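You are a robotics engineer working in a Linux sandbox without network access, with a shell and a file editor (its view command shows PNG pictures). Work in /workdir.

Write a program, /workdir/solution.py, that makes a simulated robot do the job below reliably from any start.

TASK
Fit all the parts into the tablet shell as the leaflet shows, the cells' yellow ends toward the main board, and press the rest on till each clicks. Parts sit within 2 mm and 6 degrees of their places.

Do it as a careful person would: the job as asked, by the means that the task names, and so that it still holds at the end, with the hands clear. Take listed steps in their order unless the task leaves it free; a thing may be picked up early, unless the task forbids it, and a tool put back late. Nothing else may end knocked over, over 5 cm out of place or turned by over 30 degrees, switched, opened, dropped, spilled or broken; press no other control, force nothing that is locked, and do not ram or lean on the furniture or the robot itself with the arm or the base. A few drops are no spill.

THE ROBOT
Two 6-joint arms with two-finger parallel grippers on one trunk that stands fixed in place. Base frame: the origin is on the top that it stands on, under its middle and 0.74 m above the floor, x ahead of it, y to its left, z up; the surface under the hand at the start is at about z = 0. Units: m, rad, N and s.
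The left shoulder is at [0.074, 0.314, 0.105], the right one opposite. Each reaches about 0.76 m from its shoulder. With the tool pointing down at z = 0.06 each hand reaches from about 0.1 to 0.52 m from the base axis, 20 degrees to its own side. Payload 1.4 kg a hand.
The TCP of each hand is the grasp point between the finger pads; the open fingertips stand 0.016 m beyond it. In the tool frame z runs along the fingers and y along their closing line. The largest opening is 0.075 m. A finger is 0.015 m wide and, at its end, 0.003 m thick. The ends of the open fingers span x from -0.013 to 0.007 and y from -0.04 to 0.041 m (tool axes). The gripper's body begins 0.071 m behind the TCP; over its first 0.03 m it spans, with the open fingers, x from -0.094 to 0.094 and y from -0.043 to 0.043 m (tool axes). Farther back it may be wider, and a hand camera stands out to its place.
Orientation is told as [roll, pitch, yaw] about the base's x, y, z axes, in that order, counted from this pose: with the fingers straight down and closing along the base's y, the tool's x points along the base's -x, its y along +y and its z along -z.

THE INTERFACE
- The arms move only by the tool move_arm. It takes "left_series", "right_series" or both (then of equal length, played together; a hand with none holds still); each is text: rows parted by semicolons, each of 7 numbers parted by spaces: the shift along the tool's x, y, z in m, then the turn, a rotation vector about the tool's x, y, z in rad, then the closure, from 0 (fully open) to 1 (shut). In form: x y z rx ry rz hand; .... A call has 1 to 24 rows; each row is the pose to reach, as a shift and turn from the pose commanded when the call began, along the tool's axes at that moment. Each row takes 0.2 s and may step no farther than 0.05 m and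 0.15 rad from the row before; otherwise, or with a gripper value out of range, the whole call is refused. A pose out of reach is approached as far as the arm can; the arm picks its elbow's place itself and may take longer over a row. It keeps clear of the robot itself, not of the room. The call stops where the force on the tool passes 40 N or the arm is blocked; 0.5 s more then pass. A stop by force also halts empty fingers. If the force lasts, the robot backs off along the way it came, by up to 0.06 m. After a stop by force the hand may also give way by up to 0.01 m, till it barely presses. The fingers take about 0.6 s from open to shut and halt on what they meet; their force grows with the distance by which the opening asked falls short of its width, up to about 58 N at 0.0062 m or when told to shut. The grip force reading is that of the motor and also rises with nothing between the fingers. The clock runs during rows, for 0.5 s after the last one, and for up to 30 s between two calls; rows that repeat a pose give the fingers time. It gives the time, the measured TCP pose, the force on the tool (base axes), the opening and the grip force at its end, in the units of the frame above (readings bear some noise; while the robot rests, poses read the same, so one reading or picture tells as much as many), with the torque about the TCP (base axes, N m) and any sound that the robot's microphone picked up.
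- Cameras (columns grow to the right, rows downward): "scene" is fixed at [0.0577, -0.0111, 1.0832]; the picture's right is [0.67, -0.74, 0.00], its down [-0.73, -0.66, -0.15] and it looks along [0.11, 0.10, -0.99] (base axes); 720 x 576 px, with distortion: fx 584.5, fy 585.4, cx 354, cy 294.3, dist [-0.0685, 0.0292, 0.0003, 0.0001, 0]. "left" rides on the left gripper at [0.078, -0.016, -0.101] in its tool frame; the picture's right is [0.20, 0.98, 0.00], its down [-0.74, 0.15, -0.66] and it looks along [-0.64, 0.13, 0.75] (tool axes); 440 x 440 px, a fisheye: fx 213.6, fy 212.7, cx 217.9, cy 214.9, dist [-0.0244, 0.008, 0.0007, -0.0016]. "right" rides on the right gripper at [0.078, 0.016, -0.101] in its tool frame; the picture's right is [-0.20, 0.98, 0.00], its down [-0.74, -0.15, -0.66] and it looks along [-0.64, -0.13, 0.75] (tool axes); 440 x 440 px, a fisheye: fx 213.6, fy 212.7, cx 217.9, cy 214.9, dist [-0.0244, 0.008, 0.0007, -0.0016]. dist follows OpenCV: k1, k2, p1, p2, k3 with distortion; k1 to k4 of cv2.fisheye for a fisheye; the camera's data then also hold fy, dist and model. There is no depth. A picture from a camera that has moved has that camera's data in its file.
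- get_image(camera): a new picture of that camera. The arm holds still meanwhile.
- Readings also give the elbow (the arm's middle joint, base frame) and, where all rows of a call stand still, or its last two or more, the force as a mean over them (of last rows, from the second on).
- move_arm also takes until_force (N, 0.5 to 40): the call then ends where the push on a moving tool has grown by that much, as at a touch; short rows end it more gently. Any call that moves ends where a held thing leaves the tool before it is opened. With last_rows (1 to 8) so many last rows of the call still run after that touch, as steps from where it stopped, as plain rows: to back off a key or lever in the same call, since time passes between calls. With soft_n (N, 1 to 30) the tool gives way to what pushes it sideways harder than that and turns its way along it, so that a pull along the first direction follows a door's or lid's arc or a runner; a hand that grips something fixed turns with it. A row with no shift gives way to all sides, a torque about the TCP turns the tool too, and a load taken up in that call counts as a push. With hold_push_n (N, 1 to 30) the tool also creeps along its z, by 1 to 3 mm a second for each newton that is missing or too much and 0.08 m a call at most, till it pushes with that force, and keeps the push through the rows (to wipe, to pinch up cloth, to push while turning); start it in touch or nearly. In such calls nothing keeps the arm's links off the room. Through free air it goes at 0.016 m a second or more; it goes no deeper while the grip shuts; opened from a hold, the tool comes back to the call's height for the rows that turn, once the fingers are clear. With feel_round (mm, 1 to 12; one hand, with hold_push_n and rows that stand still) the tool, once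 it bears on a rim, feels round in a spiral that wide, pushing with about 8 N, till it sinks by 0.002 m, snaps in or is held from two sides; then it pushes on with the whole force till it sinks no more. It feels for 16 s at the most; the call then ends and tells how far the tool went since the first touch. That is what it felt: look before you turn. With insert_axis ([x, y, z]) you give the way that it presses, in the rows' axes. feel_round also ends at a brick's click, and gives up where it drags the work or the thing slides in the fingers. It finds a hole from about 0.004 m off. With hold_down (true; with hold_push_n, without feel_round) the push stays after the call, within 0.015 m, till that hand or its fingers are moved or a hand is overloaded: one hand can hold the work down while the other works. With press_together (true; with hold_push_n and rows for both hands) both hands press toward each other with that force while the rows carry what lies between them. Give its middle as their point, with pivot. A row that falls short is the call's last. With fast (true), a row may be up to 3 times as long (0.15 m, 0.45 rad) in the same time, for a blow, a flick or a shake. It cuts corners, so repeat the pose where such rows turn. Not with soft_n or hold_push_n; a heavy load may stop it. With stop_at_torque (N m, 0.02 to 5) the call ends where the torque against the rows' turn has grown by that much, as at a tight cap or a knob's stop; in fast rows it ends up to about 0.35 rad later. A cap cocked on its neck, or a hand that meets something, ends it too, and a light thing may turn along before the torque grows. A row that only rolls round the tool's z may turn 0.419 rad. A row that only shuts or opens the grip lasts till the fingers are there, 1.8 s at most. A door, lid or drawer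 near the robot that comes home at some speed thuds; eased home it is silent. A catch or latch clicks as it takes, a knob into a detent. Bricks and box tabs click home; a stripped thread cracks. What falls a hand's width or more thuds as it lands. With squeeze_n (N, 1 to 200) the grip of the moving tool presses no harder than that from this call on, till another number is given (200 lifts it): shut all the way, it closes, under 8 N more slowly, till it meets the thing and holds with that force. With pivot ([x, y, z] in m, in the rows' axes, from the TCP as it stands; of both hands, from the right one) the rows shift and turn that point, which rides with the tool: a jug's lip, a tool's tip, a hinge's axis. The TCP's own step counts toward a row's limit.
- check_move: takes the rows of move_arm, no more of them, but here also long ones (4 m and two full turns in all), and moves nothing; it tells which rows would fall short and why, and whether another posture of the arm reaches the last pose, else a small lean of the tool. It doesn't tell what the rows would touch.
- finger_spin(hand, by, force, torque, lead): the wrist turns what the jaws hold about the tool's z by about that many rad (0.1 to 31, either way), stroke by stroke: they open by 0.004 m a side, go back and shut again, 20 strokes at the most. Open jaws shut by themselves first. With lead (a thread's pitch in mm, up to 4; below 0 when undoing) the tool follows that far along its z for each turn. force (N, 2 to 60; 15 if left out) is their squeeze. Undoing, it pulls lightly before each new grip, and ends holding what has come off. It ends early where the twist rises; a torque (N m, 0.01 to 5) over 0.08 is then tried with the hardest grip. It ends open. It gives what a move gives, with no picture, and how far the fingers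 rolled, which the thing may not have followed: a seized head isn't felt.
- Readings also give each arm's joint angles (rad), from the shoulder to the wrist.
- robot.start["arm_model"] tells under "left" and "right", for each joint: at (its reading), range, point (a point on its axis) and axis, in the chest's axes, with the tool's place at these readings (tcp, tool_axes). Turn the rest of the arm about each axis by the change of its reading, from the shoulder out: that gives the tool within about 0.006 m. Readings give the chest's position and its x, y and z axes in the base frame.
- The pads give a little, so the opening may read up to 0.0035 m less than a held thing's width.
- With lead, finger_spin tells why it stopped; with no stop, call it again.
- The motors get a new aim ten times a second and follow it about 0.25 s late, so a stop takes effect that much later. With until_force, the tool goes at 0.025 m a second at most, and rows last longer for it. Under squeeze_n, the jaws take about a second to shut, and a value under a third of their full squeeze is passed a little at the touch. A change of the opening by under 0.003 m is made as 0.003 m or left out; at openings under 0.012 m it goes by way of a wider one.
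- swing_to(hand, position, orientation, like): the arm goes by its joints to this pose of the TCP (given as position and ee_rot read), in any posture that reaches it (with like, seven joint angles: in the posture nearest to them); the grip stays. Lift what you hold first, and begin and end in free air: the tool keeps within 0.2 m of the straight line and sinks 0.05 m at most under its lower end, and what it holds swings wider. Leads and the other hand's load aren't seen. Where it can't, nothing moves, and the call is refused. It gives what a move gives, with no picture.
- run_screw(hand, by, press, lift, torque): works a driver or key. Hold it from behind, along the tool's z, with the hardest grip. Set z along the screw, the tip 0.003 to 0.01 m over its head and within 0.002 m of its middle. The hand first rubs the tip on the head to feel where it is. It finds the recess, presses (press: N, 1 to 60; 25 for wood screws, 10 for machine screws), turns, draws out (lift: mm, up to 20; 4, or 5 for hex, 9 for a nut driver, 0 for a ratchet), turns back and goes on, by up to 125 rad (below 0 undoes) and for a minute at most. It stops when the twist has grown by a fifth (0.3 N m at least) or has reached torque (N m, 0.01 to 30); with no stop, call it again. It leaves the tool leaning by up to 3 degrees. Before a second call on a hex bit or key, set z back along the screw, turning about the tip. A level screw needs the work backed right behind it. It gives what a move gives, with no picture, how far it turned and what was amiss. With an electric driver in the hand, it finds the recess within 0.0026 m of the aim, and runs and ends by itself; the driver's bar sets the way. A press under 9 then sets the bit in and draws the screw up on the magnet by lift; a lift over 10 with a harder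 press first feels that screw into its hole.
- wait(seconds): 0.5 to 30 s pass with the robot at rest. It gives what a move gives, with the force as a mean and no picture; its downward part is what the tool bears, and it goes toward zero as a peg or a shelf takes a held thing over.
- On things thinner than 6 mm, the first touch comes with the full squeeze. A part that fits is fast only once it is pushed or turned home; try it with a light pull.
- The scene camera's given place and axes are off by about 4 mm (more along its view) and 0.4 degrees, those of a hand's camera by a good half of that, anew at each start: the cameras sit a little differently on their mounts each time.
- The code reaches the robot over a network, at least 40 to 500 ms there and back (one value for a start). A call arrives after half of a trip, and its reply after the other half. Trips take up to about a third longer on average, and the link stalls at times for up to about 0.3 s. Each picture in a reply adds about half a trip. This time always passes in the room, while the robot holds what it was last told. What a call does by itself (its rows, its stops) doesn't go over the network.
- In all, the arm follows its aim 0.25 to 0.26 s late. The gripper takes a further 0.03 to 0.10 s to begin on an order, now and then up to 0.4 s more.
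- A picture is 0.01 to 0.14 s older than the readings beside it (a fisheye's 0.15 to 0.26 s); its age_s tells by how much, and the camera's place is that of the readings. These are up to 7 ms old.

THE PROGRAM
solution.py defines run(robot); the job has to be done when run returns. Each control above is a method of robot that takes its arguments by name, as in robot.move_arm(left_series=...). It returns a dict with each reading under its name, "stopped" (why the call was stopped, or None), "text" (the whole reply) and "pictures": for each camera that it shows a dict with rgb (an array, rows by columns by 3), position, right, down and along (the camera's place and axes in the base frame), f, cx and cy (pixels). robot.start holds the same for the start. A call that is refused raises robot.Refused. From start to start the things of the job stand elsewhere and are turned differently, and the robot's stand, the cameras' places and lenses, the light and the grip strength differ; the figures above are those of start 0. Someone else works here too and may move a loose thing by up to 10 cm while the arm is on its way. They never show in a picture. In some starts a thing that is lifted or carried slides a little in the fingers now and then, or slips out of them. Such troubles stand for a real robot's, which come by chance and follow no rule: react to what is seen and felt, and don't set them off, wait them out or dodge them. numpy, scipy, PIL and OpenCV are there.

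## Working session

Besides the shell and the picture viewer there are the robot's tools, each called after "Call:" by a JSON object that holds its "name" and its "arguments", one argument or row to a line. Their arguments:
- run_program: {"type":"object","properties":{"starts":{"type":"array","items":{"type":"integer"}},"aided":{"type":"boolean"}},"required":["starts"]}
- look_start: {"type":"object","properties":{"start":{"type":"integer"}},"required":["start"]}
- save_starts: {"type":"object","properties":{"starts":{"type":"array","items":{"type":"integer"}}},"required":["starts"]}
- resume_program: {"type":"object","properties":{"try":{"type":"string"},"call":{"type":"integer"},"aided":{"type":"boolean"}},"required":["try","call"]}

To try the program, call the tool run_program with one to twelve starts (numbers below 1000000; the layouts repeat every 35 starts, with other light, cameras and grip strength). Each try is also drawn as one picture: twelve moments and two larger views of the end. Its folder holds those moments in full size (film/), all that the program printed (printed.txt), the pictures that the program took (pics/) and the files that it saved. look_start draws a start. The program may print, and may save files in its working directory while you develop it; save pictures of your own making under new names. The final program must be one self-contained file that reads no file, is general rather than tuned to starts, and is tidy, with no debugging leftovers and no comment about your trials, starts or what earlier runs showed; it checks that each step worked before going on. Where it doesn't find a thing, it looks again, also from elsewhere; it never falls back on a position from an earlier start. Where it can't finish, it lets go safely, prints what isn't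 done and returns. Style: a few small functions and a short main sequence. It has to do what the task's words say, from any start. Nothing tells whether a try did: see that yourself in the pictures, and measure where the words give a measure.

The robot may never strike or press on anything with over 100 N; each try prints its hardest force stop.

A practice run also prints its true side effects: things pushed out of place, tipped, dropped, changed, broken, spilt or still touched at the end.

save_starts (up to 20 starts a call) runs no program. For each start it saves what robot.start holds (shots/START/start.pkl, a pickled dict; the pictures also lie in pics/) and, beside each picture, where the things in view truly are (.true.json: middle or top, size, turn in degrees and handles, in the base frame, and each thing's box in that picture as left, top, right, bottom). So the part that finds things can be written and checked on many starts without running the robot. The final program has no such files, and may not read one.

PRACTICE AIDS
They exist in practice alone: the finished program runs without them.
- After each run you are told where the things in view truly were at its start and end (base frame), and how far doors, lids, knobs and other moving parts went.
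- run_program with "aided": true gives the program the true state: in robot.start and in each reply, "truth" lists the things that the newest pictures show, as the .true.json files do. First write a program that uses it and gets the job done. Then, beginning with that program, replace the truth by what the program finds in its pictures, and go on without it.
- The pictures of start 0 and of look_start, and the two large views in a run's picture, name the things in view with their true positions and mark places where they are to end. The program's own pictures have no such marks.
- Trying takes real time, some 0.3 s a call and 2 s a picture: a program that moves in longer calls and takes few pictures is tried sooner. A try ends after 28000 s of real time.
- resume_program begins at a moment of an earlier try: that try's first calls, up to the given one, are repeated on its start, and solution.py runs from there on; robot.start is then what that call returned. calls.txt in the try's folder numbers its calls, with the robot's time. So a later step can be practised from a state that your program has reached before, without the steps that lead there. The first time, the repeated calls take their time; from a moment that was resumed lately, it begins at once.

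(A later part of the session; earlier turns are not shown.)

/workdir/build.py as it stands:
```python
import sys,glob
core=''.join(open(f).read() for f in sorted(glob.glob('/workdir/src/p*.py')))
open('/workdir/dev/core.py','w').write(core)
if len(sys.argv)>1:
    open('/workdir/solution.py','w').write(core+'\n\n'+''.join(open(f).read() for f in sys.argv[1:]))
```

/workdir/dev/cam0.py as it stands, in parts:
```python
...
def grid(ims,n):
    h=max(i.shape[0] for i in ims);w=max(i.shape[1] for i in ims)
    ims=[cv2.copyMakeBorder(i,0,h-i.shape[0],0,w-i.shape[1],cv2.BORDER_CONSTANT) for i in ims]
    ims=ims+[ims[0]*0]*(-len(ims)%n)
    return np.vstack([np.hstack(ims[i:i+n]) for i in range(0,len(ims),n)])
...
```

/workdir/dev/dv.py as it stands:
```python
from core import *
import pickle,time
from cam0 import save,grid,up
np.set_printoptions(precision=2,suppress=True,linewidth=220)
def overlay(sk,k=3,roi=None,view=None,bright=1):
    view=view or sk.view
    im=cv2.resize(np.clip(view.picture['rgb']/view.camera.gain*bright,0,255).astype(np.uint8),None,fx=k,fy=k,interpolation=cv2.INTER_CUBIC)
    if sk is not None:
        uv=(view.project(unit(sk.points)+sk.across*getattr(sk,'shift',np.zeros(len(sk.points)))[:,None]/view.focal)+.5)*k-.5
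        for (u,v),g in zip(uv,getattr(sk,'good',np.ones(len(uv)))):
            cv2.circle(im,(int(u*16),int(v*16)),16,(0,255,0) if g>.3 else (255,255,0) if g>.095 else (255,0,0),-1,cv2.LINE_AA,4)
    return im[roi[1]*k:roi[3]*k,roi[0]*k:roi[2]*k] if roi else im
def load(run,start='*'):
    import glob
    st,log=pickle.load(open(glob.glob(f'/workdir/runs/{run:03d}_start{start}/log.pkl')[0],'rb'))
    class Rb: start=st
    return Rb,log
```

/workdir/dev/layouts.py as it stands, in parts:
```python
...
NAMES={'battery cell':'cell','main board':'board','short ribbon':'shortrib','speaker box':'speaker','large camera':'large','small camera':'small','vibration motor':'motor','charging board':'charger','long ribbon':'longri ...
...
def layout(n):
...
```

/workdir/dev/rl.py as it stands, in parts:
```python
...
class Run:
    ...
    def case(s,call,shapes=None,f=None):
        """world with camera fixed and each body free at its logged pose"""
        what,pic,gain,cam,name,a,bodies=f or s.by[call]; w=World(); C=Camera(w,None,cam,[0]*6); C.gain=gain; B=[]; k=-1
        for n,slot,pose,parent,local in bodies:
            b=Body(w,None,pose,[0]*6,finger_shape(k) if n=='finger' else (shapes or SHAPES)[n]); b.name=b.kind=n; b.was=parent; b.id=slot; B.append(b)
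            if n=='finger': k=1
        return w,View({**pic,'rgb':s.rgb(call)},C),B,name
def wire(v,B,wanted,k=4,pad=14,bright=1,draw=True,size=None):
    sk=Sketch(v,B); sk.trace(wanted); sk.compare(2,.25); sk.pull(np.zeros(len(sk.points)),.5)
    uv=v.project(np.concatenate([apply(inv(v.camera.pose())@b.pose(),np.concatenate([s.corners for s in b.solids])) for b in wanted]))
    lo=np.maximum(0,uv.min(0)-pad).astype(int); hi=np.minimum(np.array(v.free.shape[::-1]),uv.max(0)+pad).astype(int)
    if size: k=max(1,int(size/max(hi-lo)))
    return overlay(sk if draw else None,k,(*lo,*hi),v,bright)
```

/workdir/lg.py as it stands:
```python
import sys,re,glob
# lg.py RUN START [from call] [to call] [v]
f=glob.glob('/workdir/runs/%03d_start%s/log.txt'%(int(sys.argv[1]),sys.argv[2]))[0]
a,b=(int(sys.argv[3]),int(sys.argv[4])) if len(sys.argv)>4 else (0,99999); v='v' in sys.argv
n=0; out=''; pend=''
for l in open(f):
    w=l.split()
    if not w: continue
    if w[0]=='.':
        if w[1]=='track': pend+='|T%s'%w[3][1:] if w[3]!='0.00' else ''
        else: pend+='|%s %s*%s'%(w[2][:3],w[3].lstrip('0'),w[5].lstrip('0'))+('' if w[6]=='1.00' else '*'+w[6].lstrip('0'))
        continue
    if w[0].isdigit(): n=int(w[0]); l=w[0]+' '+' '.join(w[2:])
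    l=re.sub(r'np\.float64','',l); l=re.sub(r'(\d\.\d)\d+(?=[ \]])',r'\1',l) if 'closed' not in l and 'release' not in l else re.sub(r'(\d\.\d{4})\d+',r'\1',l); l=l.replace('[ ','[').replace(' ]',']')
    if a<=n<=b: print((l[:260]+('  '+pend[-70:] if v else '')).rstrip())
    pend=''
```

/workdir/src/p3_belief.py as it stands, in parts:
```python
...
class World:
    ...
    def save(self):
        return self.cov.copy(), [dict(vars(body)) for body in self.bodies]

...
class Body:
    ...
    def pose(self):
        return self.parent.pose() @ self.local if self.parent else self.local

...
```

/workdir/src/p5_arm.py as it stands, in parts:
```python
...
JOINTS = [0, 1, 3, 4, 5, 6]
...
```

Call:
{"name": "run_program", "arguments": {
  "starts": [43,36,49],
  "aided": true
}}

```text
start 43: the program ran to its end; ended at 392 s after 313 calls; force stops 0; side effects: none; picture: runs/015_start43/film.png
truly, at the start (base frame, m): battery cell middle [0.306, 0.221, 0.006], turned -41.0 degrees; battery cell middle [0.098, 0.093, 0.002], turned -120.0 degrees; main board middle [0.297, -0.656, 0.002], turned 53.0 degrees; short ribbon middle [0.235, -0.47, 0.013], turned -90.0 degrees; short ribbon middle [0.235, -0.514, 0.013], turned -90.0 degrees; speaker box middle [0.319, 0.1, 0.015], turned -93.0 degrees; speaker box middle [0.316, 0.056, 0.015], turned -93.0 degrees; speaker box middle [0.314, 0.012, 0.015], turned -93.0 degrees; speaker box middle [0.311, -0.032, 0.015], turned -93.0 degrees; large camera middle [0.245, 0.038, 0.015], turned -93.0 degrees; small camera middle [0.242, -0.012, 0.015], turned -93.0 degrees; vibration motor middle [0.248, 0.088, 0.014], turned -93.0 degrees; charging board middle [0.235, -0.404, 0.014],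 turned 90.0 degrees; long ribbon middle [0.37, -0.517, 0.013], turned -90.0 degrees; long shield can middle [0.303, -0.456, 0.013], turned -90.0 degrees; short shield can middle [0.303, -0.396, 0.013], turned -90.0 degrees
truly, at the end (base frame, m): battery cell middle [0.301, -0.17, 0.02], turned -90.0 degrees; battery cell middle [0.159, 0.113, 0.002], turned -112.0 degrees; main board middle [0.363, -0.21, 0.021], turned -90.0 degrees; short ribbon middle [0.235, -0.47, 0.013], turned -90.0 degrees; short ribbon middle [0.235, -0.514, 0.013], turned -90.0 degrees; speaker box middle [0.319, 0.1, 0.015], turned -93.0 degrees; speaker box middle [0.316, 0.056, 0.015], turned -93.0 degrees; speaker box middle [0.314, 0.012, 0.015], turned -93.0 degrees; speaker box middle [0.311, -0.032, 0.015], turned -93.0 degrees; large camera middle [0.245, 0.038, 0.015], turned -93.0 degrees; small camera middle [0.242, -0.012, 0.015], turned -93.0 degrees; vibration motor middle [0.248, 0.088, 0.014], turned -93.0 degrees; charging board middle [0.248, -0.21, 0.02], turned -90.0 degrees; long ribbon middle [0.37, -0.517, 0.013], turned -90.0 degrees; long shield can middle [0.303, -0.456, 0.013], turned -90.0 degrees; short shield can middle [0.303, -0.396, 0.013], turned -90.0 degrees
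Not done: cell does not stay in its seat

start 36: the program ran to its end; ended at 569 s after 392 calls; force stops 1, the hardest at 75 N; side effects: none; picture: runs/015_start36/film.png
truly, at the start (base frame, m): battery cell middle [0.285, 0.42, 0.006], turned -137.0 degrees; battery cell middle [0.139, -0.042, 0.002], turned 135.0 degrees; main board middle [0.17, -0.222, 0.002], turned -104.0 degrees; short ribbon middle [0.262, -0.29, 0.013], turned -88.0 degrees; short ribbon middle [0.264, -0.334, 0.013], turned -88.0 degrees; speaker box middle [0.32, 0.311, 0.015], turned -90.0 degrees; speaker box middle [0.32, 0.267, 0.015], turned -90.0 degrees; speaker box middle [0.32, 0.223, 0.015], turned -90.0 degrees; speaker box middle [0.32, 0.179, 0.015], turned -90.0 degrees; large camera middle [0.25, 0.245, 0.015], turned -90.0 degrees; small camera middle [0.25, 0.195, 0.015], turned -90.0 degrees; vibration motor middle [0.25, 0.295, 0.014], turned -90.0 degrees; charging board middle [0.259, -0.224, 0.014], turned 92.0 degrees; long ribbon middle [0.399, -0.332, 0.013], turned -88.0 degrees; long shield can middle [0.329, -0.274, 0.013], turned -88.0 degrees; short shield can middle [0.327, -0.214, 0.013], turned -88.0 degrees
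truly, at the end (base frame, m): battery cell middle [0.301, 0.03, 0.02], turned -90.0 degrees; battery cell middle [0.301, -0.05, 0.02], turned -90.0 degrees; main board middle [0.363, -0.01, 0.021], turned -90.0 degrees; short ribbon middle [0.262, -0.29, 0.013], turned -88.0 degrees; short ribbon middle [0.263, -0.334, 0.013], turned -88.0 degrees; speaker box middle [0.32, 0.311, 0.015], turned -90.0 degrees; speaker box middle [0.32, 0.267, 0.015], turned -90.0 degrees; speaker box middle [0.363, 0.089, 0.022], turned -89.0 degrees; speaker box middle [0.267, 0.089, 0.021], turned -89.0 degrees; large camera middle [0.365, 0.06, 0.021], turned -90.0 degrees; small camera middle [0.365, -0.08, 0.02], turned -91.0 degrees; vibration motor middle [0.315, 0.089, 0.02], turned -89.0 degrees; charging board middle [0.248, -0.01, 0.02], turned -90.0 degrees; long ribbon middle [0.399, -0.332, 0.013], turned -88.0 degrees; long shield can middle [0.329, -0.274, 0.013], turned -88.0 degrees; short shield can middle [0.326, -0.214, 0.013], turned -88.0 degrees
Not done: speaker is out of reach

start 49: the program ran to its end; ended at 472 s after 379 calls; force stops 0; side effects: none; picture: runs/015_start49/film.png
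truly, at the start (base frame, m): battery cell middle [0.264, 0.034, 0.002], turned -11.0 degrees; battery cell middle [0.144, -0.072, 0.005], turned -12.0 degrees; main board middle [0.095, -0.445, 0.002], turned 56.0 degrees; short ribbon middle [0.106, -0.655, 0.013], turned -94.0 degrees; short ribbon middle [0.102, -0.699, 0.013], turned -94.0 degrees; speaker box middle [0.278, -0.046, 0.015], turned -91.0 degrees; speaker box middle [0.277, -0.09, 0.015], turned -91.0 degrees; speaker box middle [0.277, -0.134, 0.015], turned -91.0 degrees; speaker box middle [0.277, -0.178, 0.015], turned -91.0 degrees; large camera middle [0.207, -0.111, 0.015], turned -91.0 degrees; small camera middle [0.207, -0.161, 0.015], turned -91.0 degrees; vibration motor middle [0.208, -0.061, 0.014], turned -91.0 degrees; charging board middle [0.11, -0.59, 0.014], turned 86.0 degrees; long ribbon middle [0.237, -0.713, 0.013], turned -94.0 degrees; long shield can middle [0.174, -0.647, 0.013], turned -94.0 degrees; short shield can middle [0.178, -0.587, 0.013], turned -94.0 degrees
truly, at the end (base frame, m): battery cell middle [0.264, 0.034, 0.002], turned -11.0 degrees; battery cell middle [0.144, -0.072, 0.005], turned -12.0 degrees; main board middle [0.313, -0.36, 0.021], turned -90.0 degrees; short ribbon middle [0.106, -0.655, 0.013], turned -94.0 degrees; short ribbon middle [0.102, -0.699, 0.013], turned -94.0 degrees; speaker box middle [0.278, -0.046, 0.015], turned -91.0 degrees; speaker box middle [0.277, -0.09, 0.015], turned -91.0 degrees; speaker box middle [0.277, -0.134, 0.015], turned -91.0 degrees; speaker box middle [0.277, -0.178, 0.015], turned -91.0 degrees; large camera middle [0.207, -0.111, 0.015], turned -91.0 degrees; small camera middle [0.207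, -0.161, 0.015], turned -91.0 degrees; vibration motor middle [0.208, -0.061, 0.014], turned -91.0 degrees; charging board middle [0.198, -0.36, 0.02], turned -91.0 degrees; long ribbon middle [0.237, -0.713, 0.013], turned -94.0 degrees; long shield can middle [0.174, -0.647, 0.013], turned -94.0 degrees; short shield can middle [0.178, -0.587, 0.013], turned -94.0 degrees
Not done: charger does not stay in its seat
```

```bash
cd /workdir && python3 lg.py 15 36 150 999 v | grep -v " miss " | cut -c1-175 | head -70
```

```text
152 laid [0.0 -0.3 0.2 -6.6 -2.2 -1.7]  |T.89|cel .65*.94*.95|cel .67*.94*.95|cel .67*.94*.95
153 DONE cell [-0.0 -0.2 -0.0 -0.4 0.0 -0.9]  |T.91|cel .67*.92*.91
153 PART motor 0
153 plan 1.2 left [0. 0. -0. 0. 0. 0.] ((0.0), (0.0)) [-99. 0. 18.]
161 closed 0.0105 [-0.13 0. 0.6] plan z -0.5 [0.1 -0.4 -0.1]
164 in hand [0.41 0.03 1.34 0.46 -1.88 0.] release 0.0045 0.09  |T.93|mot .09*1.00|mot .27*1.00|mot .32*1.00
178 drop [-0.6 0.1 4.2 -0.2 2.0 2.5]
181 laid [-0.4 0.0 1.1 0.5 -0.3 2.5]  |T.90|mot .84*1.00*.78
187 press (0, 0) 13 [-0.7 -0.9 11.8] [] None
188 press (0, 0) 22 [-2.4 0.4 18.7] ['snap'] None
192 DONE motor [-0.0 -0.0 -0.0 0. -0.0 -0.]  |T.89|mot .96*.96*.80
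192 PART large 0
192 plan 1.1 left [0. 0. 0. 0. 0. 0.] ((0.0), (0.0)) [-70. 50. 18.]
200 closed 0.0144 [-0.12 0. 0.36] plan z 0.5 [-0.1 0.2 1.]
203 in hand [-0.38 -0.31 -0.34 -1.81 -20.72 1.09] release 0.0033 0.53  |T.87|lar .55*.95*.96|lar .63*.96*.97|lar .59*.96*.97
207 drop [-0.4 -0.2 3.1 -7.2 -4.9 -1.2]
210 laid [-0.2 0.0 1.4 -4.4 -4.7 -6.0]  |T.89|lar .67*.88*.71|lar .72*.88*.74|lar .70*.88*.73
216 press (0, 0) 13 [-0.3 -1.8 11.4] [] None
217 press (0, 0) 22 [-1.4 -0.1 19.1] ['snap'] None
221 DONE large [-0.0 -0.0 0. 0.0 -0.1 -0.]  |T.91|lar .54*.87*.34
221 PART small 0
221 plan 1.7 left [0. 0. 0. 0.0 -0.0 1.5] ((1.0), (0.0)) [70. 50. 18.]
229 closed 0.0101 [-0. -0.21 0.28] plan z 0.3 [0.8 0.3 1.]
231 late [-0. -0.0 0.0 -0.0 -0.0 -0.0]
233 in hand [1.23 -0.04 0.8 -73.45 80.3 -1570.58] release 0.0046 0.29  |T.91|sma .29*1.00*.68|sma .38*.96*.75|sma .38*.95*.76
247 drop [-0.2 0.0 3.8 -4.2 -0.0 -0.3]
250 laid [-0.1 0.3 1.0 -1.4 3.9 -2.8]  |T.91|sma .45*1.00*.73|sma .47*1.00*.73|sma .49*1.00*.74
251 late [0. -0.0 0.0 -0.0 -0. 0.]
257 press (0, 0) 13 [1. -1.1 8.6] [] None
258 press (0, 0) 22 [-1.8 2.4 15.] [] None
259 press (0, 0) 30 [-3.6 5.4 23.4] [] None
260 press (0, 0) 30 [-4.3 7.5 27.2] [] None
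265 late [-0. 0.0 0.0 -0.0 -0.0 -0.0]
271 press (0, 0) 13 [1.7 -1.9 10.3] ['snap'] None
274 DONE small [0.0 -0.0 -0.0 -0.1 0.0 -0.0]  |T.93|sma .79*.96*.71
274 PART speaker 0
274 plan 1.2 left [0. 0. 0. 0. 0. 1.5] ((1.0), (0.0)) [-99. -48. 18.]
286 closed 0.0191 [-0. -2.66 -0.67] plan z 1.5 [-0.1 0.2 0.2]
287 ! move_arm ['stopped in row 3 (left hand): the held thing left the tool; the commanded pose is now the measured one']
290 PART speaker 1
290 plan 1.3 left [0. 0. 0. 0. 0. 0.] ((0.0), (0.0)) [-99. -48. 18.]
298 closed 0.0335 [-0.59 0. 0.02] plan z 1.5 [0.3 -0.3 1.8]
301 in hand [-0.24 0.15 -1.23 5.77 -0.2 -0.4] release 0.0033 0.76  |T.88|spe .76*1.00*.98
307 drop [0.3 -0.0 2.7 0.3 0.5 -5.0]
310 laid [-0.9 -0.1 0.5 -4.7 2.4 8.2]  |T.87|spe .83*1.00*.71
316 press (0, 0) 13 [-1.2 0.8 14.1] [] None
317 press (0, 0) 22 [-2.5 0.8 20.] [] None
318 press (0, 0) 30 [-4.7 2. 28.5] [] None
319 press (0, 0) 30 [-4.5 2.3 29.7] [] None
328 press (0, 0) 13 [-1.8 0.4 13.2] [] None
329 press (0, 0) 22 [-2.1 1. 20.7] [] None
330 press (0, 0) 30 [-3.5 1.5 28.2] [] None
331 press (0, 0) 30 [-3.3 1.8 30.5] [] None
334 PART speaker 2
334 plan 1.3 left [0. 0. 0. 0. 0. 0.] ((0.0), (0.0)) [-99. -48. 18.]
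344 closed 0.0331 [0. 0. -1.93] plan z 1.8 [-1.1 0.5 -0.1]
347 in hand [0.12 -0. -3.83 -3.44 21.47 0.06] release 0.0033 0.79  |T.85|spe .79*1.00*.97
351 drop [-0.0 -0.1 3.0 1.2 -0.1 -0.0]
354 laid [0.2 -0.1 1.1 -2.1 -2.5 5.3]  |T.88|spe .82*1.00*.85
360 press (0, 0) 13 [-1. -0.2 13.6] [] None
361 press (0, 0) 22 [-3.5 1.3 21.2] ['snap'] None
365 DONE speaker [0.3 -0. 0.0 -0.0 0.3 0.6]  |T.87|spe .87*1.00*.84
365 PART speaker 0
365 plan 1.2 left [0. 0. 0. 0. 0. 1.5] ((1.0), (0.0)) [-99. 48. 18.]
373 closed 0.0195 [0. 0.03 -0.73] plan z 1.5 [-0.3 -0.6 0.8]
376 in hand [0.52 0.12 -1.98 0.8 1.01 -1570.89] release 0.0033 0.86  |T.90|spe .86*1.00*.95
377 ! move_arm ['stopped in row 2 (left hand): the held thing left the tool; the commanded pose is now the measured one']
378 ! swing_to ['stopped (left hand): the held thing left the tool; the commanded pose is now the measured one']
380 shifted [-0.7 -0.0 -3.0 -5.1 -6.9 -12.1]  |T.88|spe .32*1.00*.59|spe .70*1.00*.64
382 PART speaker 1
```

```bash
cd /workdir && python3 lg.py 15 49 40 140 v | cut -c1-165 | head -50;  python3 lg.py 15 43 100 160 v | cut -c1-185 | head -30
```

```text
40 laid [-0.4 0.0 0.8 -4.4 1.9 2.2]  |T.97|boa .86*.84*.95|boa .87*.84*.95|boa .87*.84*.95
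45 miss [0.6 0.1 -0.4 -1.8 4.8 3.2] 0.86  |T.96|boa .90*.96*.87|T.97|boa .89*.96*.79
46 press (0, 0) 13 [-0.5 0.8 13.4] [] None
47 press (0, 0) 22 [-2.1 3. 22.9] ['snap'] None
50 DONE board [0. 0.1 -0.0 -0.0 -0.6 -0.2]  |T.96|boa .92*.94*.88
50 PART charger 0
50 plan 9.4 right [0.0 -0. -0. 0.1 -0. 3.1] ((2.0), (-0.4)) [0. -67. 18.]
56 miss [-0.5 -0.6 0.1 -8.9 3.0 -2.1] 0.76  |T.81|cha .72*.96|cha .72*.96|cha .72*.96|T.71|cha .78*.97
58 miss [0.0 0.6 -0.1 1.1 4.1 2.3] 0.68  |T.69|cha .70*.97
59 closed 0.0156 [-0.01 0. -0.13] plan z -2.7 [0.2 -0.7 1.1]
63 in hand [9.46 -0.22 1.9 -158.14 -10.27 -3133.25] release 0.0080 0.78  |T.97|cha .79*.99*.85
65 miss [-0.2 -0.7 -0.3 3.2 10.5 1.1] 0.60  |T.95|cha .61*.98*.85|cha .60*.98*.85|cha .60*.98*.85
67 miss [-0.4 0.1 0.0 -4.5 5.2 2.5] 0.60  |T.95|cha .62*.96*.89|cha .61*.96*.89|cha .60*.96*.88
67 drop [-0.4 0.1 8.1 -4.5 5.2 2.5]
70 laid [-0.1 0.2 1.0 3.0 20.0 2.7]  |T.96|cha .73*.97*.86
74 ! move_arm ["right hand out of reach, approached as far as the arm can: row 2 (row 2: the arm would meet the robot's body; short by 0.0 m and 0.0 rad)"]  |T.91|ch
75 miss [-0.2 -0.1 -5.5 -6.8 -6.9 -1.7] 0.50  |T.93|cha .52*.96*.70
77 miss [-0.5 -0.2 -5.5 -6.6 -7.8 -2.1] 0.50  |T.92|cha .52*.96*.73
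79 miss [-0.4 -0.1 -5.5 -6.9 -7.6 -2.4] 0.47  |T.93|cha .49*.96*.67
80 late [-0.0 -0.0 -0.0 0.0 -0.0 -0.0]
82 miss [-0.3 -0.1 -5.4 -7.0 -7.2 -2.7] 0.51  |T.93|cha .53*.96*.69
83 late [-0.0 -0.0 -0.0 0.0 -0.0 -0.0]
85 miss [-0.2 -0.0 -5.3 -7.0 -7.0 -3.1] 0.52  |T.93|cha .54*.96*.70
86 ! move_arm ["right hand out of reach, approached as far as the arm can: row 1 (row 1: the arm would meet the robot's body; short by 0.0 m and 0.0 rad)"]
86 press (-9, 0) 13 [0.5 -0.5 0.3] [] None
87 ! move_arm ["right hand out of reach, approached as far as the arm can: row 1 (row 1: the arm would meet the robot's body; short by 0.0 m and 0.0 rad)"]
87 press (-9, 0) 22 [-1.1 0.2 0.3] [] None
88 ! move_arm ["right hand out of reach, approached as far as the arm can: row 1 (row 1: the arm would meet the robot's body; short by 0.0 m and 0.0 rad)"]
88 press (-9, 0) 30 [-0.3 -1.5 0.1] [] None
89 ! move_arm ["right hand out of reach, approached as far as the arm can: row 1 (row 1: the arm would meet the robot's body; short by 0.0 m and 0.0 rad)"]
89 press (-9, 0) 30 [0.5 -0.2 -0.7] [] None
92 ! move_arm ["right hand out of reach, approached as far as the arm can: row 4 (row 4: the arm would meet the robot's body; short by 0.0 m and 0.0 rad)"]
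92 late [0. -0.0 -0.0 0.0 0. 0.]
96 ! move_arm ["right hand out of reach, approached as far as the arm can: row 1 (row 1: the arm would meet the robot's body; short by 0.0 m and 0.0 rad)"]  |T.95|ch
96 late [0.0 -0.0 -0.1 0.1 0.0 0.0]
98 miss [-0.0 0.4 -19.3 5.5 17.7 -2.2] 0.75  |T.96|cha .79*.95*.81
99 late [0.0 -0.0 -0.1 0.1 0.0 0.0]
101 miss [-0.0 0.4 -19.2 5.1 18.1 -2.2] 0.73  |T.96|cha .77*.95*.81
102 late [0.0 -0.0 -0.1 0.1 0.0 0.0]
104 miss [0.0 0.4 -19.1 4.7 18.6 -2.2] 0.73  |T.96|cha .77*.95*.83
105 late [0.0 -0.0 -0.1 0.1 0.0 0.0]
107 miss [0.1 0.6 -19.0 3.2 18.6 -2.1] 0.75  |T.95|cha .79*.95*.84
108 late [0.0 -0.0 -0.1 0.1 0.0 0.0]
110 miss [0.2 0.7 -18.9 3.0 18.9 -1.8] 0.72  |T.95|cha .75*.95*.82
111 ! move_arm ["right hand out of reach, approached as far as the arm can: row 1 (row 1: the arm would meet the robot's body; short by 0.0 m and 0.0 rad)"]
111 press (9, 0) 13 [-0.4 -0.2 0.3] [] None
112 ! move_arm ["right hand out of reach, approached as far as the arm can: row 1 (row 1: the arm would meet the robot's body; short by 0.0 m and 0.0 rad)"]
112 press (9, 0) 22 [-0.1 1. 1.4] [] None
113 ! move_arm ["right hand out of reach, approached as far as the arm can: row 1 (row 1: the arm would meet the robot's body; short by 0.0 m and 0.0 rad)"]
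113 press (9, 0) 30 [0.1 0.3 0.1] [] None
101 miss [-0.3 -0.3 0.2 3.1 -4.6 1.5] 0.65  |T.88|cel .70*.93
102 closed 0.0545 [0. 0.31 0.35] plan z 0.8 [0.6 0.9 -0.3]
105 in hand [-0.29 0.08 -0.16 -157.88 -166.94 1565.37] release 0.0033 0.73  |T.97|cel .77*.95*.95
107 miss [-0.4 -1.1 -2.2 -3.3 8.5 -1.3] 0.70  |T.95|cel .74*.94*.98
109 miss [-0.0 -0.4 -2.1 1.4 2.9 -0.1] 0.70  |T.95|cel .73*.95*.94
111 miss [0.5 0.2 2.8 3.0 -0.4 0.5] 0.73  |T.95|cel .77*.95*.96
113 miss [0.4 -0.4 -1.7 -1.4 2. -3.6] 0.67  |T.95|cel .70*.96*.96|cel .71*.96*.97|cel .69*.96*.97
115 miss [-0.6 -0.6 -2.1 -0.9 0.0 1.4] 0.71  |T.95|cel .75*.94*.99
117 miss [-1.1 -0.7 -0.9 -1.8 3.6 -1.4] 0.69  |T.95|cel .73*.95*.83
119 miss [-0.6 -0.9 -1.4 -4.8 6.7 -1.8] 0.69  |T.96|cel .72*.95*.90
121 miss [-0.0 -0.5 -2.2 -1.7 -0.0 -1.1] 0.70  |T.95|cel .73*.95*.96
123 miss [-1.0 -0.5 -0.7 -1.9 4.7 -1.2] 0.72  |T.95|cel .75*.95*.98
125 miss [0.6 -0.0 -0.5 0.3 -1.4 -1.2] 0.68  |T.95|cel .71*.96*.93
127 miss [-0.8 -0.5 -0.8 -2. 4.7 -1.0] 0.71  |T.95|cel .74*.95*.98
129 miss [0.7 0.0 -2.0 0.8 -1.7 -1.7] 0.71  |T.96|cel .74*.95*.95
131 miss [-0.0 -0.2 -1.6 -0.1 1.5 -1.8] 0.72  |T.96|cel .76*.95*.94
131 drop [-0.0 -0.2 1.6 -0.1 1.5 -1.8]
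134 laid [0.1 0.3 0.4 -0.2 10.7 -2.4]  |T.97|cel .83*.95*.89
135 DONE cell [0.1 0.2 0.0 -0.2 0.1 -0.3]  |T.97|cel .85*.95*.93
135 PART cell 0
135 plan 5.6 left [0. 0. 0. 0.1 -0. 3.1] ((2.0), (0.0)) [-120. -139.9 0.]
136 ! move_arm ['left hand out of reach, approached as far as the arm can: row 12 (row 12: the arm would meet the other arm; short by 0.0 m and 0.0 rad)']
136 late [-0.1 -0.0 0.1 0.0 0.0 -0.7]
138 PART cell 1  |T.88|cel .52*.16*.58|cel .65*.16*.66|cel .67*.16*.67
139 ! move_arm ["left hand out of reach, approached as far as the arm can: row 2 (row 2: the arm can't take that pose from this posture; short by 0.0 m and 0.0 rad)"]
140 ! move_arm ['left hand out of reach, approached as far as the arm can: row 3 (row 3: joint 4 at its end (1 is at the shoulder); short by 0.0 m and 0.1 rad)']
140 late [1.3 1.2 -1.5 0.0 0.0 -0.7]
142 ! move_arm ['right hand out of reach, approached as far as the arm can: row 8 (row 8: the arm would meet the other arm; short by 0.0 m and 0.0 rad)']
143 ! move_arm ['right hand out of reach, approached as far as the arm can: row 1 (row 1: the arm would meet the other arm; short by 0.0 m and 0.0 rad)']
143 late [-1.6 -0.0 -0.0 0.0 0. -0.]
```

```bash
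cd /workdir && python3 lg.py 15 36 274 290 v | cut -c1-175;  python3 lg.py 15 36 365 999 v | cut -c1-215; cd dev; cat > t32.py <<'E'
from rl import *
import sys
# t32 RUN START a b name : raw readings
R=Run(int(sys.argv[1]),sys.argv[2]); name=sys.argv[5] if len(sys.argv)>5 else '?'; s='right'
for i in range(int(sys.argv[3])-1,min(len(R.calls),int(sys.argv[4]))):
    n,k,r=R.calls[i]
    if isinstance(r,str): print(i+1,n,'REFUSED',r[:100]); continue
    if n=='get_image': print(i+1,'img',k['camera'][0],[(t['centre'],t['yaw'],t['tilt']) for t in r.get('truth',[]) if name in t['name']]); continue
    if n!='wait': s='left' if 'left_series' in k or k.get('hand')=='left' else 'right'
    print(i+1,n[:5],s[0],len(k.get(s+'_series','').split(';')),k.get('hold_push_n',''),(np.array(r[s+'_position'])*1e3).round().astype(int),np.array(r[s+'_joint angles'])[JOINTS],r[s+'_contact_force'],r[s+'_grip_width'],r[s+'_grasp_force'],(r['stopped'] or '')[:60],re.findall('heard: (.*)',r['text']))
E
python3 t32.py 15 36 372 392 | cut -c1-200
```

```text
274 DONE small [0.0 -0.0 -0.0 -0.1 0.0 -0.0]  |T.93|sma .79*.96*.71
274 PART speaker 0
274 plan 1.2 left [0. 0. 0. 0. 0. 1.5] ((1.0), (0.0)) [-99. -48. 18.]
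279 miss [-1.7 -0.9 -3.1 3.6 -8.0 -6.5] 0.93  |T.88|spe .97*1.00|T.91|spe .93*1.00
281 miss [-0.0 0.1 0.4 0.7 -4.0 -3.2] 0.94  |T.90|spe .94*1.00
283 miss [1.5 0.9 1.8 -5.2 8.2 -0.2] 0.88  |T.88|spe .88*1.00*.96
285 miss [-2.6 -1.0 -0.7 2.7 -8.6 -0.7] 0.95  |T.89|spe .95*1.00*.97
286 closed 0.0191 [-0. -2.66 -0.67] plan z 1.5 [-0.1 0.2 0.2]
287 ! move_arm ['stopped in row 3 (left hand): the held thing left the tool; the commanded pose is now the measured one']
290 PART speaker 1
290 plan 1.3 left [0. 0. 0. 0. 0. 0.] ((0.0), (0.0)) [-99. -48. 18.]
365 DONE speaker [0.3 -0. 0.0 -0.0 0.3 0.6]  |T.87|spe .87*1.00*.84
365 PART speaker 0
365 plan 1.2 left [0. 0. 0. 0. 0. 1.5] ((1.0), (0.0)) [-99. 48. 18.]
370 miss [-0.6 0.5 -0.8 -0.7 -0.8 -5.4] 0.96  |T.89|spe .97*1.00|T.78|spe .96*1.00*.99
372 miss [0.0 0.9 -0.7 -1. -1.7 1.2] 0.89  |T.74|spe .89*1.00
373 closed 0.0195 [0. 0.03 -0.73] plan z 1.5 [-0.3 -0.6 0.8]
376 in hand [0.52 0.12 -1.98 0.8 1.01 -1570.89] release 0.0033 0.86  |T.90|spe .86*1.00*.95
377 ! move_arm ['stopped in row 2 (left hand): the held thing left the tool; the commanded pose is now the measured one']
378 ! swing_to ['stopped (left hand): the held thing left the tool; the commanded pose is now the measured one']
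380 shifted [-0.7 -0.0 -3.0 -5.1 -6.9 -12.1]  |T.88|spe .32*1.00*.59|spe .70*1.00*.64
380 miss [0.1 -0.3 -1.1 -7.7 -7.1 -11.4] 0.70  |spe .70*1.00*.64
382 PART speaker 1
386 found speaker score 0.5 [482.5 556.2 3.9] -86.76199988986363  e .71*.72|spe .55*.86|spe .55*.86|spe .50*.87|spe .35*1.00|spe .29*.76
386 plan 2.3 left [0. 0. 0. 0. 0. 0.] ((0.0), (0.0)) [-99. 48. 18.]
388 PART speaker 2  |spe .43*.21|spe .33*.47*.76|spe .47*.29*.87
389 ! move_arm ['stops so far: 1, the hardest at 75 N', 'stopped in row 2 (left hand): the force on the tool passed its limit at 75 N (the readings are from after the stop); the commanded pose is now the measured on
390 ! swing_to ['stops so far: 1, the hardest at 75 N']
391 found speaker score 0.6 [571.9 590.6 7.0] 0.48614115153317594  e .26*.68|spe .25*.65|spe .45*.74|spe .30*.66|spe .60*1.00|spe .53*.49
392 ! move_arm ['stops so far: 1, the hardest at 75 N']
392 END cpu 60.454758451
372 img l []
373 move_ l 2  [320 216  31] [0.26 0.14 2.05 0.86 1.55 0.26] [-0.3, -0.6, 0.8] 0.0195 14.9  []
374 move_ l 4  [320 216  65] [0.26 0.1  1.95 0.99 1.55 0.26] [0.1, -0.8, -0.6] 0.0195 14.8  []
375 move_ l 6  [359  74  71] [0.57 0.44 1.49 1.1  1.55 0.58] [-1.3, 0.1, -0.1] 0.0195 14.8  []
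376 img l []
377 move_ l 2  [360  73  45] [0.57 0.47 1.55 1.01 1.54 0.58] [1.9, 0.0, 0.2] 0.0074 0.1 stopped in row 2 (left hand): the held thing left the tool;  []
378 swing l 1  [359  73  45] [0.57 0.47 1.55 1.02 1.54 0.58] [-0.4, -0.8, 0.0] 0.0 17.6 stopped (left hand): the held thing left the tool; the comma []
379 move_ l 2  [361  74  44] [0.57 0.47 1.56 1.01 1.54 0.58] [-0.5, -0.1, 4.1] 0.0 18.2  []
380 img l []
381 move_ l 2  [361  74  44] [0.57 0.47 1.56 1.01 1.54 0.58] [-0.1, -0.7, 2.7] 0.0059 0.1  []
382 move_ l 2  [360  75  74] [0.57 0.45 1.47 1.12 1.54 0.58] [0.6, -1.5, 0.0] 0.0059 0.1  []
383 move_ l 8  [349  83 147] [0.64 0.43 1.19 1.41 1.55 0.01] [3.1, -0.1, 0.4] 0.0745 0.0  []
384 img l []
385 move_ l 7  [418 330 148] [-0.1   0.42  1.21  1.4   1.55 -0.01] [-3.4, 0.5, -1.0] 0.0745 0.1  []
386 img l []
387 move_ l 22  [530 540  74] [-0.38  0.9   0.75  1.35  1.61 -1.94] [4.3, 0.3, 0.5] 0.0534 0.0  []
388 img l []
389 move_ l 24  [522 535  68] [-0.38  0.89  0.78  1.35  1.6  -1.85] [-2.3, -1.5, -1.4] 0.0686 0.1 stopped in row 2 (left hand): the force on the tool passed i []
390 swing l 1  [525 536  73] [-0.38  0.89  0.77  1.34  1.6  -1.86] [-0.3, -1.0, -0.2] 0.0659 0.0  []
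391 img l []
392 move_ l 19  [257 314 155] [-0.09 -0.22  1.89  1.35  1.54 -0.01] [1.2, -0.2, 0.5] 0.0749 0.1  []
```

```bash
cd /workdir/dev; python3 t32.py 15 43 133 143 | cut -c1-160; python3 - <<'E'
from rl import *
R=Run(15,43)
for i in (135,138,141):
    r=R.calls[i][2]; print([ (s,np.array(r[s+'_position']),np.array(r[s+'_elbow'])) for s in('left','right')]); print([l[:420] for l in r['text'].split('\n') if 'reach' in l])
from layouts import *
for n in (0,2,8,6):
    T={}
    for f in glob.glob(f'/workdir/shots/{n}/pics/*.true.json'):
        for t in json.load(open(f))['things']:
            if t['name'] not in NAMES: T[t['name']]=(t['centre'],t['size'])
    print(n,layout(n)['shell'][:2,3],T)
E
```

```text
133 move_ l 2  [ 283 -191   86] [ 1.28  0.94  0.69  1.33  1.77 -1.85] [-1.0, 4.0, -0.8] 0.0584 0.2  []
134 img l []
135 img l []
136 move_ l 20  [ 150 -216   93] [ 1.47  1.03  0.41  1.38  1.63 -0.66] [-0.5, 1.3, -0.8] 0.0749 0.0  []
137 move_ l 3  [ 150 -216   93] [ 1.47  1.03  0.41  1.38  1.63 -0.66] [-0.1, -0.5, 0.0] 0.0749 0.1  []
138 img l []
139 move_ l 24  [ 158 -221  104] [ 1.46  1.05  0.34  1.41  1.64 -0.75] [0.1, 1.7, -0.5] 0.0749 0.0  []
140 move_ l 8  [ 198 -203  112] [ 1.38  1.05  0.3   1.45  1.64 -0.64] [0.1, 0.9, 0.9] 0.0749 0.2  []
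141 move_ l 3  [ 198 -203  112] [ 1.38  1.05  0.3   1.45  1.64 -0.64] [0.3, 0.9, 0.4] 0.0749 0.1  []
142 move_ r 24  [ 234 -334  154] [-0.18 -0.17  1.87  1.46  1.59  0.03] [0.0, 0.8, 0.0] 0.0742 0.0  []
143 move_ r 5  [ 234 -334  154] [-0.18 -0.17  1.87  1.46  1.59  0.03] [0.0, -0.6, 0.4] 0.0742 0.0  []
[('left', array([ 0.15, -0.22,  0.09]), array([0.08, 0.05, 0.24])), ('right', array([ 0.2 , -0.41,  0.16]), array([ 0.04, -0.28,  0.36]))]
['left hand out of reach, approached as far as the arm can: row 12 (row 12: the arm would meet the other arm; short by 0.011 m and 0.07 rad)']
[('left', array([ 0.16, -0.22,  0.1 ]), array([0.09, 0.05, 0.24])), ('right', array([ 0.2 , -0.41,  0.16]), array([ 0.04, -0.28,  0.36]))]
["left hand out of reach, approached as far as the arm can: row 2 (row 2: the arm can't take that pose from this posture; short by 0.009 m and 0.035 rad)"]
[('left', array([ 0.2 , -0.2 ,  0.11]), array([0.11, 0.05, 0.24])), ('right', array([ 0.23, -0.33,  0.15]), array([ 0.03, -0.29,  0.36]))]
['right hand out of reach, approached as far as the arm can: row 8 (row 8: the arm would meet the other arm; short by 0.009 m and 0.052 rad)']
0 [0.32 0.09] {}
2 [ 0.31 -0.16] {'blue plug': ([0.417, 0.386, 0.005], [0.017, 0.009, 0.034])}
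8 [ 0.32 -0.21] {}
6 [ 0.21 -0.41] {}
```

```bash
cd /workdir; python3 lg.py 15 43 0 999 | grep -E "found|scene|moved|closed" | cut -c1-120;  python3 lg.py 15 36 0 30 | grep -E "found|scene|moved" | cut -c1-120; python3 lg.py 15 49 0 30 | grep -E "found|scene|moved" | cut -c1-120; cd dev; rm ../v/a.png; python3 - <<'E'
from rl import *
R=Run(15,43); ims=[]
f=[f for f in R.fits if f[0]=='match' and f[4]=='cell' and f[1]['call']<20 and f[5][0]*f[5][2]*f[5][3]>.42]
seen=set()
for x in f:
    key=(x[1]['call'],round(x[5][4]/30),round(x[5][5]/30))
    if key in seen: continue
    seen.add(key); print(x[1]['call'],np.array(x[5])); w,v,B,n=R.case(x[1]['call'],f=x); b=min([b for b in B if b.name=='cell'],key=lambda b:norm(b.pose()[:2,3]*1e3-x[5][4:6])); ims.append(wire(v,B,[b],size=300,pad=25))
w,v,B,n=Run(15,36).case(386); ims.append(overlay(None,1,(60,0,400,300),v))
save('a',grid(ims,4))
E
```

```text
7 found shell score 0.9 [319.2 -248.8 0.0] -95.89463552609477
8 scene [311.7 -218.3 0.0] -90.3470908039356
10 found trayL score 0.8 [328.3 25.7 -0.2] -93.67364610719866
10 found trayR score 0.8 [310.5 -458.0 -0.1] -90.40941300611982
13 found cell score 0.8 [301.5 216.1 5.1] -41.28077218481627
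13 found cell score 0.4 [68.2 -226.3 5.9] 94.23241284318375
16 found board score 0.8 [300.1 -656.5 3.3] 53.467323584608664
28 closed 0.0314 [0.13 0. -2.2] plan z -1.4 [0.3 -0.3 2.6]
60 closed 0.0155 [-0.71 0. -0.67] plan z -3.0 [-0.5 0.4 2.2]
102 closed 0.0545 [0. 0.31 0.35] plan z 0.8 [0.6 0.9 -0.3]
156 found cell score 0.4 [63.3 -370.4 4.0] -88.49751906024798
163 found cell score 0.4 [57.4 -376.3 1.0] 0.42347669043442165
170 found cell score 0.4 [56.3 -377.9 2.6] 2.059833784198195
177 found cell score 0.5 [56.7 -379.3 1.0] 1.6850549951026845
184 found cell score 0.5 [54. -378.9 2.2] -0.5153326437579709
208 closed 0.0 [84.73 -0. -7.18] plan z 0.3 [-0.7 -0.9 -0.7]
219 found cell score 0.6 [82.6 -371.3 5.4] 84.87247907474044
243 closed 0.001 [-0. -206.29 49.83] plan z 3.3 [0.6 0.1 0.2]
254 found cell score 0.7 [101.1 90.0 4.7] -118.78203472389171
276 closed 0.0 [-15.63 0. 1.17] plan z 0.3 [-0.4 0.4 -0.6]
305 closed 0.0 [-15.85 0. -0.94] plan z 0.3 [-0.9 -1.3 0.2]
7 found shell score 0.9 [318.0 -16.2 0.0] -87.91882644672718
8 scene [323.8 -10.6 0.0] -90.03773376250625
10 found trayR score 0.8 [355. -267.0 -0.2] -87.76331115979761
10 found cell score 0.7 [153.4 -41.9 1.7] 134.9288752858311
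10 found cell score 0.5 [85.4 222.6 5.6] -1.3922017502566977
13 found trayL score 0.9 [343.3 246.7 -0.2] -89.69337190971734
17 found board score 0.8 [182.6 -219.4 5.4] -103.48398555995946
7 found shell score 0.9 [257.9 -359.4 -0.0] -91.39461682558458
8 scene [262.2 -355.3 0.0] -90.50796098474076
10 found trayR score 0.8 [179.0 -645.3 -0.3] -94.61623316287357
10 found cell score 0.5 [532.0 -629.9 1.5] -120.17917834129061
12 found trayL score 0.9 [289.7 -115.3 0.1] -90.98041440698589
12 found cell score 0.8 [142.2 -75.1 5.5] -12.876366898935297
15 found board score 0.9 [87.9 -446.5 5.6] 54.80030653296747
13 [  0.9   70.     0.92   1.   301.58 216.18]
13 [   0.81   42.      0.65    1.     71.18 -219.43]
13 [   0.67   42.      0.65    1.     69.85 -226.89]
```

```bash
cd /workdir; grep -l check_move runs/*/solution.py | head; grep -h -i -m3 -A3 "check" runs/00[246]*/printed.txt | cut -c1-500 | head -20; python3 lg.py 15 43 254 280 | cut -c1-250 | head -14
```

```text
runs/004_start1/solution.py
254 found cell score 0.7 [101.1 90.0 4.7] -118.78203472389171
254 plan 2.9 right [0.0 -0. 0. 0. 0. 3.1] ((2.0), (-0.4)) [40. -14. 18.]
255 ! move_arm ['stops so far: 2']
256 shifted [-0.0 -7.7 0.8 23.6 33.6 -29.2]
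256 plan 2.9 right [-0.0 0. 0. 0. 0. 3.1] ((2.0), (0.4)) [40. -14. 18.]
257 ! move_arm ['stops so far: 2']
259 ! move_arm ['stops so far: 2']
260 ! move_arm ['stops so far: 2']
260 late [0. -0.0 -0.0 0.0 -0.0 -0.]
261 ! move_arm ['stops so far: 2']
262 miss [26.3 -6.1 7.0 11.7 84.1 -6.0] 0.83
263 ! move_arm ['stops so far: 2']
264 miss [7.2 5.4 6.7 69.8 -4.6 27.2] 0.01
265 ! move_arm ['stops so far: 2']
```

View /workdir/v/a.png

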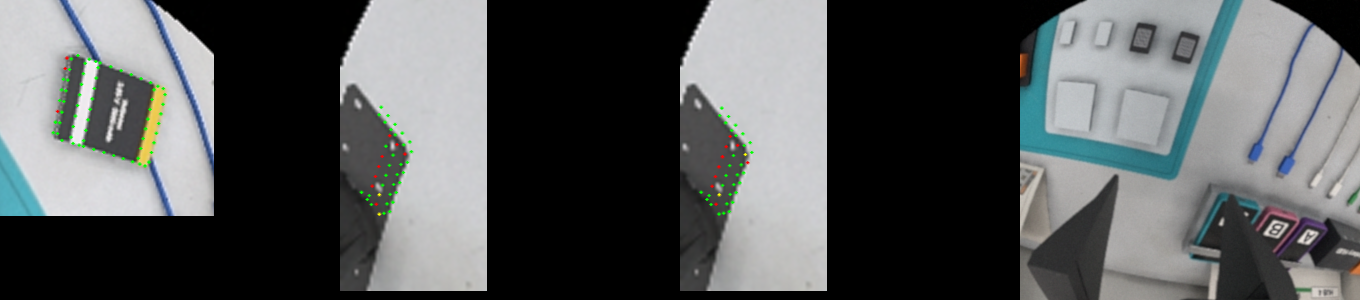

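```bash
cd /workdir; ls; wc -l src/*.py exp/main.py build.py
```

```text
build.py
dev
ed.py
exp
lg.py
pics
runs
shots
solution.py
src
start0
tab.py
v
  101 src/p1_geometry.py
   69 src/p2_shapes.py
   77 src/p3_belief.py
  272 src/p4_vision.py
   58 src/p4b_search.py
  217 src/p5_arm.py
  231 src/p6_bench.py
  109 src/p7_plan.py
  163 src/p8_job.py
   25 exp/main.py
    5 build.py
 1327 total
```

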